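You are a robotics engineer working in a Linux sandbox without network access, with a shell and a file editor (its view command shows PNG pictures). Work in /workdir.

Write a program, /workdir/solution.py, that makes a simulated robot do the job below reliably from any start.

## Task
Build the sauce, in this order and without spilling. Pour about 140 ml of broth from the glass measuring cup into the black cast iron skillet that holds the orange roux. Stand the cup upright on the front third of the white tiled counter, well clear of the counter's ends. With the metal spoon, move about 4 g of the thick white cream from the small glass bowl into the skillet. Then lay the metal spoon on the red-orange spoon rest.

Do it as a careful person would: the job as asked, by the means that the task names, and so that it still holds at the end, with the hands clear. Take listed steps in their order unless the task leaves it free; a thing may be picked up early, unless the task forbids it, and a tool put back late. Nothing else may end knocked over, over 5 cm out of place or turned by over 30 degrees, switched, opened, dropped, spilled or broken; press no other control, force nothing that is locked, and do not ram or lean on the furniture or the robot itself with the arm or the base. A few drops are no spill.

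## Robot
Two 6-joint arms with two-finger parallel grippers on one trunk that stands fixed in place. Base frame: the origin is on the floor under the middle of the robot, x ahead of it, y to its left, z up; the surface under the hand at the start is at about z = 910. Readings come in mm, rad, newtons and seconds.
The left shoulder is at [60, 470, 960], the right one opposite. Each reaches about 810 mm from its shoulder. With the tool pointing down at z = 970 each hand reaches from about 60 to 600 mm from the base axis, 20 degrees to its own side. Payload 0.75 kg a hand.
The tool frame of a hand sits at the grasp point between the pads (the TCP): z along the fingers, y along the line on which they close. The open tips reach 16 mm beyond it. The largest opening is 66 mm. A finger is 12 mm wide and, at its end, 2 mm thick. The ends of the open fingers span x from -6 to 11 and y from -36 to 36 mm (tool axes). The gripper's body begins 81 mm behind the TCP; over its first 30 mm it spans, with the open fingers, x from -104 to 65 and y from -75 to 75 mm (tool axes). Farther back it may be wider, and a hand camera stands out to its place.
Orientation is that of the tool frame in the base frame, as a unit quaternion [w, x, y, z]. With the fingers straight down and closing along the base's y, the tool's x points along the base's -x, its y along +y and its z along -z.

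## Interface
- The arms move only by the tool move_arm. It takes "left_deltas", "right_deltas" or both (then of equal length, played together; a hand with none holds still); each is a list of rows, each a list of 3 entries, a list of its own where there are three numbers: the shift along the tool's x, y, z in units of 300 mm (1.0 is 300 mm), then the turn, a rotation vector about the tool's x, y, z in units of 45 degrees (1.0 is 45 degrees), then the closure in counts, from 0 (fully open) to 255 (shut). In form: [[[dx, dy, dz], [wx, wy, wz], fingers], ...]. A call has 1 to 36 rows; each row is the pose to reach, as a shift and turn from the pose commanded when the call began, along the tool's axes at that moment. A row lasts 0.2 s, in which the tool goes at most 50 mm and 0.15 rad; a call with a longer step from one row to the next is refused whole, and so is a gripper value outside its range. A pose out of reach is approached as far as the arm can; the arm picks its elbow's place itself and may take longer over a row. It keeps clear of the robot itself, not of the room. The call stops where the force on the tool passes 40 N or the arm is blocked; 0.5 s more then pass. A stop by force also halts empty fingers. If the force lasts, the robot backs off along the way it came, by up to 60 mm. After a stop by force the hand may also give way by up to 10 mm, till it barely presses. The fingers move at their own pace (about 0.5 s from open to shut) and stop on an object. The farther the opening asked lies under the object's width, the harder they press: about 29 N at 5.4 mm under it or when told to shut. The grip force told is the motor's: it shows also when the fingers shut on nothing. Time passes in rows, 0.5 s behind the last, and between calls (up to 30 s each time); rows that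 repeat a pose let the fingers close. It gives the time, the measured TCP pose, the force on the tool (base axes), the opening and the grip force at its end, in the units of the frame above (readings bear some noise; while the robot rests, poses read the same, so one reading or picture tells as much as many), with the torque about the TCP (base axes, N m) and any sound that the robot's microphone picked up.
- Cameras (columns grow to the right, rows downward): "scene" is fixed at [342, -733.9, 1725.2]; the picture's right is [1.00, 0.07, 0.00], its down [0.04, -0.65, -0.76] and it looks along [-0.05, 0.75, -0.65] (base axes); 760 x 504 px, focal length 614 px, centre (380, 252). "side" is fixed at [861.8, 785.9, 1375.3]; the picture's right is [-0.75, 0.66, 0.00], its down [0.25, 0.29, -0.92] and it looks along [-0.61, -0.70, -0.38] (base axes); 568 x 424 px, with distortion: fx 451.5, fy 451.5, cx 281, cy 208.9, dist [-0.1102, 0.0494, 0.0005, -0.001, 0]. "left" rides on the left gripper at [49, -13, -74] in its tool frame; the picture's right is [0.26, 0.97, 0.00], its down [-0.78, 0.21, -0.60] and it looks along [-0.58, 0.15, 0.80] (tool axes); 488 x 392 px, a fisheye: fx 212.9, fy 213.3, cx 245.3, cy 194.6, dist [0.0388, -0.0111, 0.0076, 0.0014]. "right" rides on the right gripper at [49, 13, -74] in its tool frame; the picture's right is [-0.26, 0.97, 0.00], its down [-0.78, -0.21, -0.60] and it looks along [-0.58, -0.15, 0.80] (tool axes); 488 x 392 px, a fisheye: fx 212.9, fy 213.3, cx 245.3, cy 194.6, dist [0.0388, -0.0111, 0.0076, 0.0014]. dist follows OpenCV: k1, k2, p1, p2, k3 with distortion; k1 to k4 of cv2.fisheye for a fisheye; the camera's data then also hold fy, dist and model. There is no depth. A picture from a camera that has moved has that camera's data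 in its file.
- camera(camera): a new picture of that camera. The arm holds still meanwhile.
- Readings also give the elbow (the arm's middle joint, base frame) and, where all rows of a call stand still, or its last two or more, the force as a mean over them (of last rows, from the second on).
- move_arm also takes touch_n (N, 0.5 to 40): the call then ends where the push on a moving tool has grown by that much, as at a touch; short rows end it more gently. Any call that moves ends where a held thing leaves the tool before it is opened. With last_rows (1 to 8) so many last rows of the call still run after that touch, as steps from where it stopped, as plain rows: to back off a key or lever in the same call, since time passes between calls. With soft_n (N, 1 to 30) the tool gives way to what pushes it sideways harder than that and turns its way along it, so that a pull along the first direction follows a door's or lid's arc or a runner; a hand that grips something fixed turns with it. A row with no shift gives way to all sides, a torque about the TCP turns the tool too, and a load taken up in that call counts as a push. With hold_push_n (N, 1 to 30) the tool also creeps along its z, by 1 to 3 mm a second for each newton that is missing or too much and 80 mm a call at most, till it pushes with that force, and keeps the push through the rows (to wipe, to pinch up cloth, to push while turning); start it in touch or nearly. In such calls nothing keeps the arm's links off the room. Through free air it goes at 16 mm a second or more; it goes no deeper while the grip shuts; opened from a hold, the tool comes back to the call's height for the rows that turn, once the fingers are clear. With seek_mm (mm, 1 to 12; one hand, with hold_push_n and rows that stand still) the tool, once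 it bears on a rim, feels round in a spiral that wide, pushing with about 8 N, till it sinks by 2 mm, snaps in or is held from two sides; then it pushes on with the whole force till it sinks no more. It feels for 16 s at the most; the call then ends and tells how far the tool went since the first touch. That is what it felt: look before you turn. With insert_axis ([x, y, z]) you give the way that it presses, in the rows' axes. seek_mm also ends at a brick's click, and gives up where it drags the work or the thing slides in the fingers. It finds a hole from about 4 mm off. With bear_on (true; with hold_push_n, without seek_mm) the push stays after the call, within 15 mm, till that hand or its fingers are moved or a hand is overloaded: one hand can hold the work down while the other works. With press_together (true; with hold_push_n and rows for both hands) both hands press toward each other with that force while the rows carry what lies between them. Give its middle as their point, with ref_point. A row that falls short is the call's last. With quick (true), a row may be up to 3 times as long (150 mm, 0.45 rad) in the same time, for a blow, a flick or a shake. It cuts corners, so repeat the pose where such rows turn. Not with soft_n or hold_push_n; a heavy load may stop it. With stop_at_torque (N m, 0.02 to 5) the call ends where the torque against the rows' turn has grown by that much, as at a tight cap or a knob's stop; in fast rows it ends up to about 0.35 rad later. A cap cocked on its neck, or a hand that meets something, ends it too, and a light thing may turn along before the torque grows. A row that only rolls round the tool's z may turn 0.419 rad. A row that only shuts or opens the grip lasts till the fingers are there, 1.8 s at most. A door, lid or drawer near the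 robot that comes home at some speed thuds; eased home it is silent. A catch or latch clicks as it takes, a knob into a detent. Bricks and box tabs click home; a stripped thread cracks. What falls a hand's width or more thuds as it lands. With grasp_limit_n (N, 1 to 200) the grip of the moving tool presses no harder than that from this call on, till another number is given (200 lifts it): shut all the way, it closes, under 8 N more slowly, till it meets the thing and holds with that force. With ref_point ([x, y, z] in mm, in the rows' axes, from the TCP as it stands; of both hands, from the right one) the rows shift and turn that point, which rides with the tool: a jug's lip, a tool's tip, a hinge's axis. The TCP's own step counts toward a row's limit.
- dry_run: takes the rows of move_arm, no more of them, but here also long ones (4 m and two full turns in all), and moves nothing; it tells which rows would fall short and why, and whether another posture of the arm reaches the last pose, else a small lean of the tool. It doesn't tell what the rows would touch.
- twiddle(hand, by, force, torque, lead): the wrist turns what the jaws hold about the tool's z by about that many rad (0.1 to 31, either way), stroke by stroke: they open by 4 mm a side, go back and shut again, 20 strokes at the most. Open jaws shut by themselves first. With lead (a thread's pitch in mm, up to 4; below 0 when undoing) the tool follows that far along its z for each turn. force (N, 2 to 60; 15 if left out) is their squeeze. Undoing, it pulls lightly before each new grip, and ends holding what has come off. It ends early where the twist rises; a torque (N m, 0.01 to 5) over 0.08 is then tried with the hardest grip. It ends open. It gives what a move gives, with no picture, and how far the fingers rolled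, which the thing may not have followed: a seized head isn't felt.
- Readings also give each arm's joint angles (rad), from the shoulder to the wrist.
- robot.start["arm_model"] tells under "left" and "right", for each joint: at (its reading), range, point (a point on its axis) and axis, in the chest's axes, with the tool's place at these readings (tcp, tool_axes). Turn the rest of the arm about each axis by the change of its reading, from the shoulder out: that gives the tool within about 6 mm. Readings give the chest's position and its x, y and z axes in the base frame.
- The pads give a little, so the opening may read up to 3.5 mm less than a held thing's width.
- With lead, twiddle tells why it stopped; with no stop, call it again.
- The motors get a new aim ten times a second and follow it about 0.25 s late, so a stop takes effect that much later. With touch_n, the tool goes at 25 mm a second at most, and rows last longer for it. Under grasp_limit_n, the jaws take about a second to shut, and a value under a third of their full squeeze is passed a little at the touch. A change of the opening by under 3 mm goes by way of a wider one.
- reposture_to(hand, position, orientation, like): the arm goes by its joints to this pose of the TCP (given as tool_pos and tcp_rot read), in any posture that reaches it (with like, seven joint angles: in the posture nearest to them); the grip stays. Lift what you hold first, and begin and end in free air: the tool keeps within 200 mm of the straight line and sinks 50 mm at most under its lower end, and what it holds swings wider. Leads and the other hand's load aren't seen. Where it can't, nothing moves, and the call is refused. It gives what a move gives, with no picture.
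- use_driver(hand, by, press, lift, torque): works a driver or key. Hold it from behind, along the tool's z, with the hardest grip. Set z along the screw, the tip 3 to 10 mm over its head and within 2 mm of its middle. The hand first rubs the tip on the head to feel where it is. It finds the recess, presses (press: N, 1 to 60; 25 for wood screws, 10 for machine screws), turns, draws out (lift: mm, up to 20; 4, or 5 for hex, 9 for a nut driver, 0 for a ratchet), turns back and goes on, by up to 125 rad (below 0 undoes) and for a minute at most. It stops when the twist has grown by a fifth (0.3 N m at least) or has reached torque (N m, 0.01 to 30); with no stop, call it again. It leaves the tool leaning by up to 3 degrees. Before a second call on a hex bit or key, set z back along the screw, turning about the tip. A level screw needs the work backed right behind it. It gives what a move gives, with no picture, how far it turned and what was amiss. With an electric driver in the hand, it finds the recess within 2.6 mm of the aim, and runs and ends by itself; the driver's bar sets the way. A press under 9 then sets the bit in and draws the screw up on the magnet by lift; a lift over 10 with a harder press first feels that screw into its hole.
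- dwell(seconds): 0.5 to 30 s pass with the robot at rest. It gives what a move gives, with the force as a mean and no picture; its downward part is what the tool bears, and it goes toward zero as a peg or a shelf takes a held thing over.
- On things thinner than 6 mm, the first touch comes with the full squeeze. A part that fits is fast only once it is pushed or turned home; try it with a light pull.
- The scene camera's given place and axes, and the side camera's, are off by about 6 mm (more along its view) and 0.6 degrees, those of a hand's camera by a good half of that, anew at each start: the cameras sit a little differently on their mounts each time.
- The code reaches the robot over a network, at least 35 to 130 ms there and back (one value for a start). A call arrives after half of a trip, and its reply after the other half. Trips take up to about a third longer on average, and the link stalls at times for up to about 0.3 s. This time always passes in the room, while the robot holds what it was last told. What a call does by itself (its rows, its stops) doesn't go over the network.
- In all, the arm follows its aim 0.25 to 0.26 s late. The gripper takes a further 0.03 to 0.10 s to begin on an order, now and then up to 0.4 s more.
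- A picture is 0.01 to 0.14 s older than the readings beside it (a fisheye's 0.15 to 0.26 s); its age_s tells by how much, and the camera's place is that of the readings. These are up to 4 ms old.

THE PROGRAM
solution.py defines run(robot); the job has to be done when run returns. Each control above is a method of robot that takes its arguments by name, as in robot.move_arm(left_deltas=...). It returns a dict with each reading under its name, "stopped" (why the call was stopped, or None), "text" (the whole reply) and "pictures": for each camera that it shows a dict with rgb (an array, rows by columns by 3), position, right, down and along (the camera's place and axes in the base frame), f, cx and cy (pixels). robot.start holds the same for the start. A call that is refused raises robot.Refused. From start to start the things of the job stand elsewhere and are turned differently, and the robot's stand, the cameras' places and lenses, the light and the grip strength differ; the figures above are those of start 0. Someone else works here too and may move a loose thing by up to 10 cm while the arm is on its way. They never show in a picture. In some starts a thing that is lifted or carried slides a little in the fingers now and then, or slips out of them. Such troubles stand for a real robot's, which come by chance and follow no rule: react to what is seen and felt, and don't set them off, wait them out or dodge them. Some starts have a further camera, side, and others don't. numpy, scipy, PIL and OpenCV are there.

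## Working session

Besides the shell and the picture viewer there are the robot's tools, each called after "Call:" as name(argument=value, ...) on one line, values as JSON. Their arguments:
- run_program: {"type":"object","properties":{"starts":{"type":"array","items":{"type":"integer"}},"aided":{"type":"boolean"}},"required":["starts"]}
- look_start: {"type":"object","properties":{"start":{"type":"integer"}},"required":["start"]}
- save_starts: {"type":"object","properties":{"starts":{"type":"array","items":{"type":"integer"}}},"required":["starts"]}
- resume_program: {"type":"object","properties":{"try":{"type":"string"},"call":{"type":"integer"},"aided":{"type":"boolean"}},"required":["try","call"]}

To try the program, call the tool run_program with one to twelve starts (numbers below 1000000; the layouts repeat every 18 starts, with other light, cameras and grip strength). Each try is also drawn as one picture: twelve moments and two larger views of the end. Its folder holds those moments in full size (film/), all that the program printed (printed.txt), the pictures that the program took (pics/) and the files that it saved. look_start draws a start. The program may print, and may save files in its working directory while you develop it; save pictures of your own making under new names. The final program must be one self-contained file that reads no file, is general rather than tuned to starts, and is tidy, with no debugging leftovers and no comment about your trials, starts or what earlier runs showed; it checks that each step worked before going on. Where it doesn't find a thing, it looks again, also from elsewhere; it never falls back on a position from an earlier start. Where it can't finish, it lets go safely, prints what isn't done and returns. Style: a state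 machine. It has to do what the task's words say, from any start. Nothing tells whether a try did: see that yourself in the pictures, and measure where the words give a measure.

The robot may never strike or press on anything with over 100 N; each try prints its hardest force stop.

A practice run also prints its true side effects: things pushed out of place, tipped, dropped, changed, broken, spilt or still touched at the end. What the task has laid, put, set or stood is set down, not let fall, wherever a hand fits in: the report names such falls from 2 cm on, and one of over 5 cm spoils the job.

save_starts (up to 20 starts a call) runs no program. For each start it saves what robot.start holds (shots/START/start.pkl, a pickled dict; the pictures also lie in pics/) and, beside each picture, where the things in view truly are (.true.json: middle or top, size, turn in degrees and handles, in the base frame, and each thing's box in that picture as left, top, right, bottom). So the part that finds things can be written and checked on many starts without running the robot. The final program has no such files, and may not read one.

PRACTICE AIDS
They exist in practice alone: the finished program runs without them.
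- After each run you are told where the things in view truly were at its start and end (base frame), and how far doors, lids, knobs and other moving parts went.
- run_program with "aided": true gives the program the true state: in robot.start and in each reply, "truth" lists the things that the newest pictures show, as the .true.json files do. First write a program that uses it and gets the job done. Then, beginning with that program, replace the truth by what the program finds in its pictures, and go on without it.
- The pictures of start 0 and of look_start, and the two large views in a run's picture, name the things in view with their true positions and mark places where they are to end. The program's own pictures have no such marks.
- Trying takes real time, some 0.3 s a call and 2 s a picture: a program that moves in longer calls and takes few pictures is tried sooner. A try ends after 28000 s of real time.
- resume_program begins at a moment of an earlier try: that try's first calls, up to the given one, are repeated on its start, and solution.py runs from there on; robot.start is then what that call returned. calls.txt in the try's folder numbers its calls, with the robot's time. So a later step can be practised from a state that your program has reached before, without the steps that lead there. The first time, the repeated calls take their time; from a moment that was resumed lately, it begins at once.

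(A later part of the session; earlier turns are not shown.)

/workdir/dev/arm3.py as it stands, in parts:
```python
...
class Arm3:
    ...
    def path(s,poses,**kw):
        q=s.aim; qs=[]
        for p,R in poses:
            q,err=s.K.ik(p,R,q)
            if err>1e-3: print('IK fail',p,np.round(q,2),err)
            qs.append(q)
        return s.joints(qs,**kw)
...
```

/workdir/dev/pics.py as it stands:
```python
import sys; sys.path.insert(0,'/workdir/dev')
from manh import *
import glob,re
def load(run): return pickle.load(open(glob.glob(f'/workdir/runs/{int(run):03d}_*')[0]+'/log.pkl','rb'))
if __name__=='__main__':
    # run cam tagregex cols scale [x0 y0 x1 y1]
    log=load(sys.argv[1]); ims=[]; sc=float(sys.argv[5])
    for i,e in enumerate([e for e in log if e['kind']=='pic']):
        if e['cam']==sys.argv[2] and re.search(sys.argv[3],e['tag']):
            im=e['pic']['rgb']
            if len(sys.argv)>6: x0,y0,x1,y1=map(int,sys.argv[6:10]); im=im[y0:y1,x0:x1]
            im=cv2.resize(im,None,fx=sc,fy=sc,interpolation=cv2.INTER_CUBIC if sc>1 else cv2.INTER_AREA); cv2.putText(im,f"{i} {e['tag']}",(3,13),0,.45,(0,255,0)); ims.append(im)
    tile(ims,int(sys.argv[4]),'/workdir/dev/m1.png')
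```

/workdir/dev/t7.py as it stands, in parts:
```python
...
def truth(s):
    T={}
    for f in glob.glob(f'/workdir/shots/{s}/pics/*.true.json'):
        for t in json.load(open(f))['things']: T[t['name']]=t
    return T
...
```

View /workdir/start0/pics/000_scene.png

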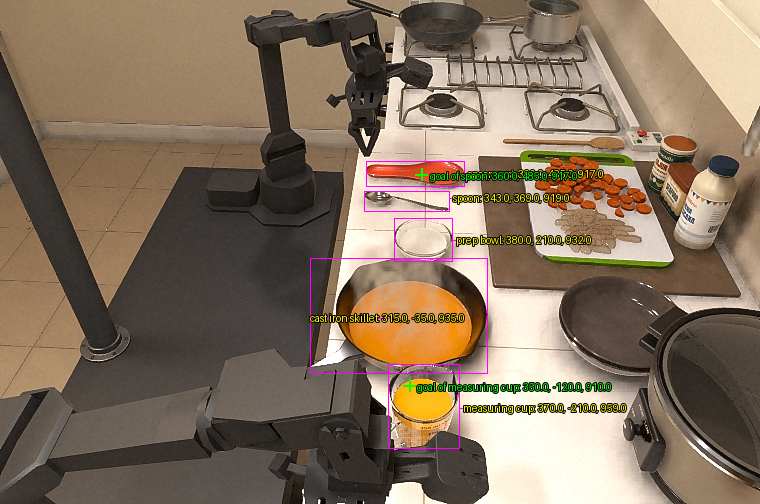

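```bash
cd /workdir; python - <<'E'
import sys; sys.path.insert(0,'dev')
from pics import *
for run in (3,4,5,6,7,8,9,10,11,12,13,14,15):
    try:
        log=load(run); print(run,[(i,e['cam'][0],e['tag']) for i,e in enumerate([e for e in log if e['kind']=='pic'])])
    except Exception as ex: print(run,ex)
from t7 import truth
for s in range(18):
    T=truth(s); print(s,[(n,T[n]['centre'],T[n]['yaw']) for n in ('measuring cup','cast iron skillet','prep bowl','spoon','spoon rest')])
print(truth(0))
E
```

```text
3 [(0, 'r', ''), (1, 'r', ''), (2, 'r', ''), (3, 'r', ''), (4, 'r', ''), (5, 'r', ''), (6, 'r', ''), (7, 'r', ''), (8, 'r', ''), (9, 'r', ''), (10, 'r', ''), (11, 'r', ''), (12, 'r', ''), (13, 'r', ''), (14, 'r', ''), (15, 'l', ''), (16, 'l', ''), (17, 'l', ''), (18, 'l', ''), (19, 'l', ''), (20, 'l', ''), (21, 'l', ''), (22, 'l', ''), (23, 'l', ''), (24, 'l', ''), (25, 'l', ''), (26, 'l', ''), (27, 'l', '')]
4 [(0, 'r', 'fingers'), (1, 'r', 'fingers'), (2, 'r', 'fingers'), (3, 'r', 'fingers'), (4, 's', ''), (5, 'r', 'pre'), (6, 'r', 'at'), (7, 'r', 'shut'), (8, 'r', 'lift'), (9, 's', ''), (10, 'r', 'lift2'), (11, 'r', 'left'), (12, 's', ''), (13, 'r', 'pre'), (14, 'r', 'at'), (15, 'r', 'shut'), (16, 'r', 'lift'), (17, 's', ''), (18, 'r', 'lift2'), (19, 'r', 'left'), (20, 's', ''), (21, 'r', 'pre'), (22, 'r', 'at'), (23, 'r', 'shut'), (24, 'r', 'lift'), (25, 's', ''), (26, 'r', 'lift2'), (27, 'r', 'left')]
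5 [(0, 's', ''), (1, 'r', 'at'), (2, 'r', 'shut'), (3, 'l', 'shut'), (4, 'l', 'lift'), (5, 'l', 'lift'), (6, 'l', 'lift2'), (7, 'r', 'lift2'), (8, 's', ''), (9, 'r', 'at'), (10, 'r', 'shut'), (11, 'l', 'shut'), (12, 'l', 'lift'), (13, 'l', 'lift'), (14, 'l', 'lift2'), (15, 'r', 'lift2'), (16, 's', ''), (17, 'r', 'at'), (18, 'r', 'shut'), (19, 'l', 'shut'), (20, 'l', 'lift'), (21, 'l', 'lift'), (22, 'l', 'lift2'), (23, 'r', 'lift2'), (24, 's', ''), (25, 'r', 'at'), (26, 'r', 'shut'), (27, 'l', 'shut'), (28, 'l', 'lift'), (29, 'l', 'lift'), (30, 'l', 'lift2'), (31, 'r', 'lift2')]
6 [(0, 'r', 'pre'), (1, 'r', 'shut'), (2, 'r', 'lift'), (3, 'r', 't20'), (4, 'l', 't20'), (5, 'r', 't26'), (6, 'l', 't26'), (7, 'r', 't32'), (8, 'l', 't32'), (9, 's', 't32'), (10, 's', 't32'), (11, 'r', 't38'), (12, 'l', 't38'), (13, 'r', 't42'), (14, 'l', 't42'), (15, 'r', 't45'), (16, 'l', 't45'), (17, 's', 't45'), (18, 's', 't45'), (19, 'r', 't45b'), (20, 'l', 't45b'), (21, 'r', 'up'), (22, 'l', 'up'), (23, 'r', 'down'), (24, 'r', 'side'), (25, 'r', 'top'), (26, 's', 'end'), (27, 'r', 'scale')]
7 [(0, 'l', 'pre'), (1, 'l', 'down'), (2, 'l', 'shut'), (3, 'l', 'lift'), (4, 'l', 'adip'), (5, 'l', 'aout'), (6, 'l', 'over'), (7, 'l', '5_20'), (8, 'l', '10_40'), (9, 'l', '10_60'), (10, 'l', '10_75'), (11, 'l', '10_90'), (12, 'l', 'wait'), (13, 's', 'wait'), (14, 'l', 'back'), (15, 'l', 'bdip'), (16, 'l', 'bout'), (17, 'l', 'spill'), (18, 'l', 'back2'), (19, 'l', 'rest'), (20, 'l', 'laid'), (21, 'l', 'end')]
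8 [(0, 'l', 'pre'), (1, 'l', 'pre2'), (2, 'l', 'down'), (3, 'l', 'shut'), (4, 'l', 'lift'), (5, 'l', 'adip'), (6, 'l', 'aout'), (7, 'l', 'over'), (8, 'l', '5_20'), (9, 'l', '10_40'), (10, 'l', '10_60'), (11, 'l', '10_75'), (12, 'l', '10_90'), (13, 'l', 'wait'), (14, 's', 'wait'), (15, 'l', 'back'), (16, 'l', 'bdip'), (17, 'l', 'bout'), (18, 'l', 'spill'), (19, 'l', 'back2'), (20, 'l', 'rest'), (21, 'l', 'laid'), (22, 'l', 'end')]
9 [(0, 'r', 'far'), (1, 'r', 'pre'), (2, 'r', 'shut'), (3, 'r', 'lift'), (4, 'r', 't24'), (5, 'r', 't40'), (6, 'r', 'up'), (7, 'r', 'back'), (8, 'r', 'down'), (9, 'r', 'off'), (10, 'r', 'top'), (11, 'r', 'scale'), (12, 'l', 'pre'), (13, 'l', 'down'), (14, 'l', 'shut'), (15, 'l', 'lift'), (16, 'l', 'adip'), (17, 'l', 'alow'), (18, 'l', 'aout'), (19, 'l', 'empty'), (20, 'l', 'bdip'), (21, 'l', 'bout'), (22, 'l', 'empty'), (23, 'l', 'cdip'), (24, 'l', 'clow'), (25, 'l', 'cout'), (26, 'l', 'carried'), (27, 'l', 'spill10'), (28, 'l', 'spill20'), (29, 'l', 'spill35'), (30, 'l', 'spill50'), (31, 'l', 'back2'), (32, 'l', 'laid'), (33, 'l', 'end')]
10 [(0, 'l', 'pre'), (1, 'l', 'lift'), (2, 'r', 'obs'), (3, 'l', 'adip'), (4, 'r', 'adip'), (5, 'l', 'aout'), (6, 'r', 'aout'), (7, 'l', 'aempty'), (8, 'r', 'aempty'), (9, 'l', 'bdip'), (10, 'r', 'bdip'), (11, 'l', 'bout'), (12, 'r', 'bout'), (13, 'l', 'bempty'), (14, 'r', 'bempty'), (15, 'l', 'cdip'), (16, 'r', 'cdip'), (17, 'l', 'cout'), (18, 'r', 'cout')]
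11 [(0, 'l', 'carried'), (1, 'r', 'carried'), (2, 'r', 't20')]
12 [(0, 'l', 'carried'), (1, 's', 'carried'), (2, 'l', 'r120'), (3, 's', 'r120'), (4, 'l', 'shaken'), (5, 'l', 'end'), (6, 's', 'end')]
13 [(0, 'l', 'clean'), (1, 'l', '1dip'), (2, 'l', '1held'), (3, 'l', '1out'), (4, 'l', '2dip'), (5, 'l', '2up'), (6, 'l', '2out'), (7, 'l', '3dip'), (8, 'l', '3out'), (9, 'l', '4out')]
14 [(0, 'l', 'in')]
15 [(0, 'l', 'pre'), (1, 'l', 'out'), (2, 'l', 'carried'), (3, 'l', 'r50'), (4, 'l', 'r100'), (5, 'l', 'r100b'), (6, 'l', 'end')]
0 [('measuring cup', [370.0, -210.0, 959.0], -135.0), ('cast iron skillet', [315.0, -35.0, 935.0], -135.0), ('prep bowl', [380.0, 210.0, 932.0], -90.0), ('spoon', [343.0, 369.0, 919.0], 171.0), ('spoon rest', [360.0, 485.0, 917.0], -90.0)]
1 [('measuring cup', [370.0, -210.0, 959.0], -135.0), ('cast iron skillet', [315.0, -35.0, 935.0], -135.0), ('prep bowl', [380.0, 210.0, 932.0], -90.0), ('spoon', [368.0, 381.0, 919.0], -3.0), ('spoon rest', [373.0, 498.0, 917.0], 90.0)]
2 [('measuring cup', [370.0, -160.0, 959.0], -135.0), ('cast iron skillet', [315.0, 15.0, 935.0], -135.0), ('prep bowl', [380.0, 260.0, 932.0], -90.0), ('spoon', [340.0, 390.0, 919.0], -90.0), ('spoon rest', [423.0, 471.0, 917.0], -1.0)]
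3 [('measuring cup', [420.0, -260.0, 959.0], -135.0), ('cast iron skillet', [365.0, -85.0, 935.0], -135.0), ('prep bowl', [430.0, 160.0, 932.0], -90.0), ('spoon', [447.0, 331.0, 919.0], -166.0), ('spoon rest', [410.0, 435.0, 917.0], -90.0)]
4 [('measuring cup', [370.0, -210.0, 959.0], -135.0), ('cast iron skillet', [315.0, -35.0, 935.0], -135.0), ('prep bowl', [380.0, 210.0, 932.0], -90.0), ('spoon', [297.0, 334.0, 919.0], 4.0), ('spoon rest', [385.0, 520.0, 917.0], 137.0)]
5 [('measuring cup', [370.0, -310.0, 959.0], -135.0), ('cast iron skillet', [315.0, -135.0, 935.0], -135.0), ('prep bowl', [380.0, 110.0, 932.0], -90.0), ('spoon', [346.0, 224.0, 919.0], 4.0), ('spoon rest', [308.0, 370.0, 917.0], 82.0)]
6 [('measuring cup', [370.0, -260.0, 959.0], -135.0), ('cast iron skillet', [315.0, -85.0, 935.0], -135.0), ('prep bowl', [380.0, 160.0, 932.0], -90.0), ('spoon', [395.0, 320.0, 919.0], -15.0), ('spoon rest', [360.0, 435.0, 917.0], -90.0)]
7 [('measuring cup', [370.0, -210.0, 959.0], -135.0), ('cast iron skillet', [315.0, -35.0, 935.0], -135.0), ('prep bowl', [380.0, 210.0, 932.0], -90.0), ('spoon', [365.0, 367.0, 919.0], 167.0), ('spoon rest', [360.0, 485.0, 917.0], -90.0)]
8 [('measuring cup', [370.0, -210.0, 959.0], -135.0), ('cast iron skillet', [315.0, -35.0, 935.0], -135.0), ('prep bowl', [399.0, 310.0, 932.0], -18.0), ('spoon', [255.0, 311.0, 919.0], 84.0), ('spoon rest', [342.0, 500.0, 917.0], -89.0)]
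9 [('measuring cup', [370.0, -160.0, 959.0], -135.0), ('cast iron skillet', [315.0, 15.0, 935.0], -135.0), ('prep bowl', [380.0, 260.0, 932.0], -90.0), ('spoon', [319.0, 386.0, 919.0], -162.0), ('spoon rest', [370.0, 557.0, 917.0], 128.0)]
10 [('measuring cup', [420.0, -260.0, 959.0], -135.0), ('cast iron skillet', [365.0, -85.0, 935.0], -135.0), ('prep bowl', [430.0, 160.0, 932.0], -90.0), ('spoon', [370.0, 313.0, 919.0], 169.0), ('spoon rest', [398.0, 423.0, 917.0], 87.0)]
11 [('measuring cup', [370.0, -160.0, 959.0], -135.0), ('cast iron skillet', [315.0, 15.0, 935.0], -135.0), ('prep bowl', [380.0, 260.0, 932.0], -90.0), ('spoon', [404.0, 408.0, 919.0], 155.0), ('spoon rest', [360.0, 535.0, 917.0], -90.0)]
12 [('measuring cup', [420.0, -160.0, 959.0], -135.0), ('cast iron skillet', [365.0, 15.0, 935.0], -135.0), ('prep bowl', [430.0, 260.0, 932.0], -90.0), ('spoon', [386.0, 420.0, 919.0], 165.0), ('spoon rest', [410.0, 535.0, 917.0], -90.0)]
13 [('measuring cup', [420.0, -210.0, 959.0], -135.0), ('cast iron skillet', [365.0, -35.0, 935.0], -135.0), ('prep bowl', [430.0, 210.0, 932.0], -90.0), ('spoon', [425.0, 351.0, 919.0], 147.0), ('spoon rest', [410.0, 485.0, 917.0], -90.0)]
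14 [('measuring cup', [420.0, -210.0, 959.0], -135.0), ('cast iron skillet', [365.0, -35.0, 935.0], -135.0), ('prep bowl', [430.0, 210.0, 932.0], -90.0), ('spoon', [443.0, 355.0, 919.0], -23.0), ('spoon rest', [410.0, 485.0, 917.0], -90.0)]
15 [('measuring cup', [370.0, -210.0, 959.0], -135.0), ('cast iron skillet', [315.0, -35.0, 935.0], -135.0), ('prep bowl', [380.0, 210.0, 932.0], -90.0), ('spoon', [375.0, 319.0, 919.0], 6.0), ('spoon rest', [378.0, 474.0, 917.0], 90.0)]
16 [('measuring cup', [420.0, -360.0, 959.0], -135.0), ('cast iron skillet', [365.0, -185.0, 935.0], -135.0), ('prep bowl', [430.0, 60.0, 932.0], -90.0), ('spoon', [364.0, 165.0, 919.0], -7.0), ('spoon rest', [410.0, 335.0, 917.0], -90.0)]
17 [('measuring cup', [370.0, -310.0, 959.0], -135.0), ('cast iron skillet', [315.0, -135.0, 935.0], -135.0), ('prep bowl', [380.0, 110.0, 932.0], -90.0), ('spoon', [314.0, 255.0, 919.0], -176.0), ('spoon rest', [315.0, 360.0, 917.0], -99.0)]
{'measuring cup': {'name': 'measuring cup', 'centre': [370.0, -210.0, 959.0], 'size': [128.0, 99.0, 97.0], 'yaw': -135.0, 'tilt': 0, 'foot_top_z': [910.0, 1007.0], 'handles': [[329.0, -251.0, 965.0]], 'box': [-7, 60, 59, 153]}, 'cast iron skillet': {'name': 'cast iron skillet', 'centre': [315.0, -35.0, 935.0], 'size': [386.0, 254.0, 50.0], 'yaw': -135.0, 'tilt': 0, 'foot_top_z': [910.0, 960.0], 'handles': [[222.0, -128.0, 951.0]], 'box': [-8, -47, 204, 171]}, 'front counter': {'name': 'front counter', 'top': [350.0, -120.0, 910.0], 'size': [1240.0, 230.0], 'yaw': -90.0}, 'spoon': {'name': 'spoon', 'centre': [343.0, 369.0, 919.0], 'size': [189.0, 39.0, 18.0], 'yaw': 171.0, 'tilt': 0, 'foot_top_z': [910.0, 928.0], 'handles': [[369.0, 365.0, 918.0]], 'box': [289, 94, 364, 184]}, 'prep bowl': {'name': 'prep bowl', 'centre': [380.0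, 210.0, 932.0], 'size': [114.0, 111.0, 44.0], 'yaw': -90.0, 'tilt': 0, 'foot_top_z': [910.0, 954.0], 'box': [186, 112, 263, 180]}, 'spoon rest': {'name': 'spoon rest', 'centre': [360.0, 485.0, 917.0], 'size': [98.0, 230.0, 14.0], 'yaw': -90.0, 'tilt': 0, 'foot_top_z': [910.0, 924.0], 'box': [332, 112, 407, 205]}, 'roasted chilli': {'name': 'roasted chilli', 'centre': [678.0, -562.0, 937.0], 'size': [78.0, 28.0, 18.0], 'yaw': 68.0, 'tilt': 6, 'foot_top_z': [926.0, 948.0]}, 'wooden board': {'name': 'wooden board', 'centre': [615.0, -565.0, 919.0], 'size': [340.0, 230.0, 18.0], 'yaw': -89.0, 'tilt': 0, 'foot_top_z': [910.0, 928.0], 'box': [-8, 134, 11, 171]}}
```

```bash
cd /workdir; python dev/pics.py 6 right . 4 1; cp dev/m1.png dev/m2.png; python dev/pics.py 9 right . 4 1
```

```text
(no output)
```

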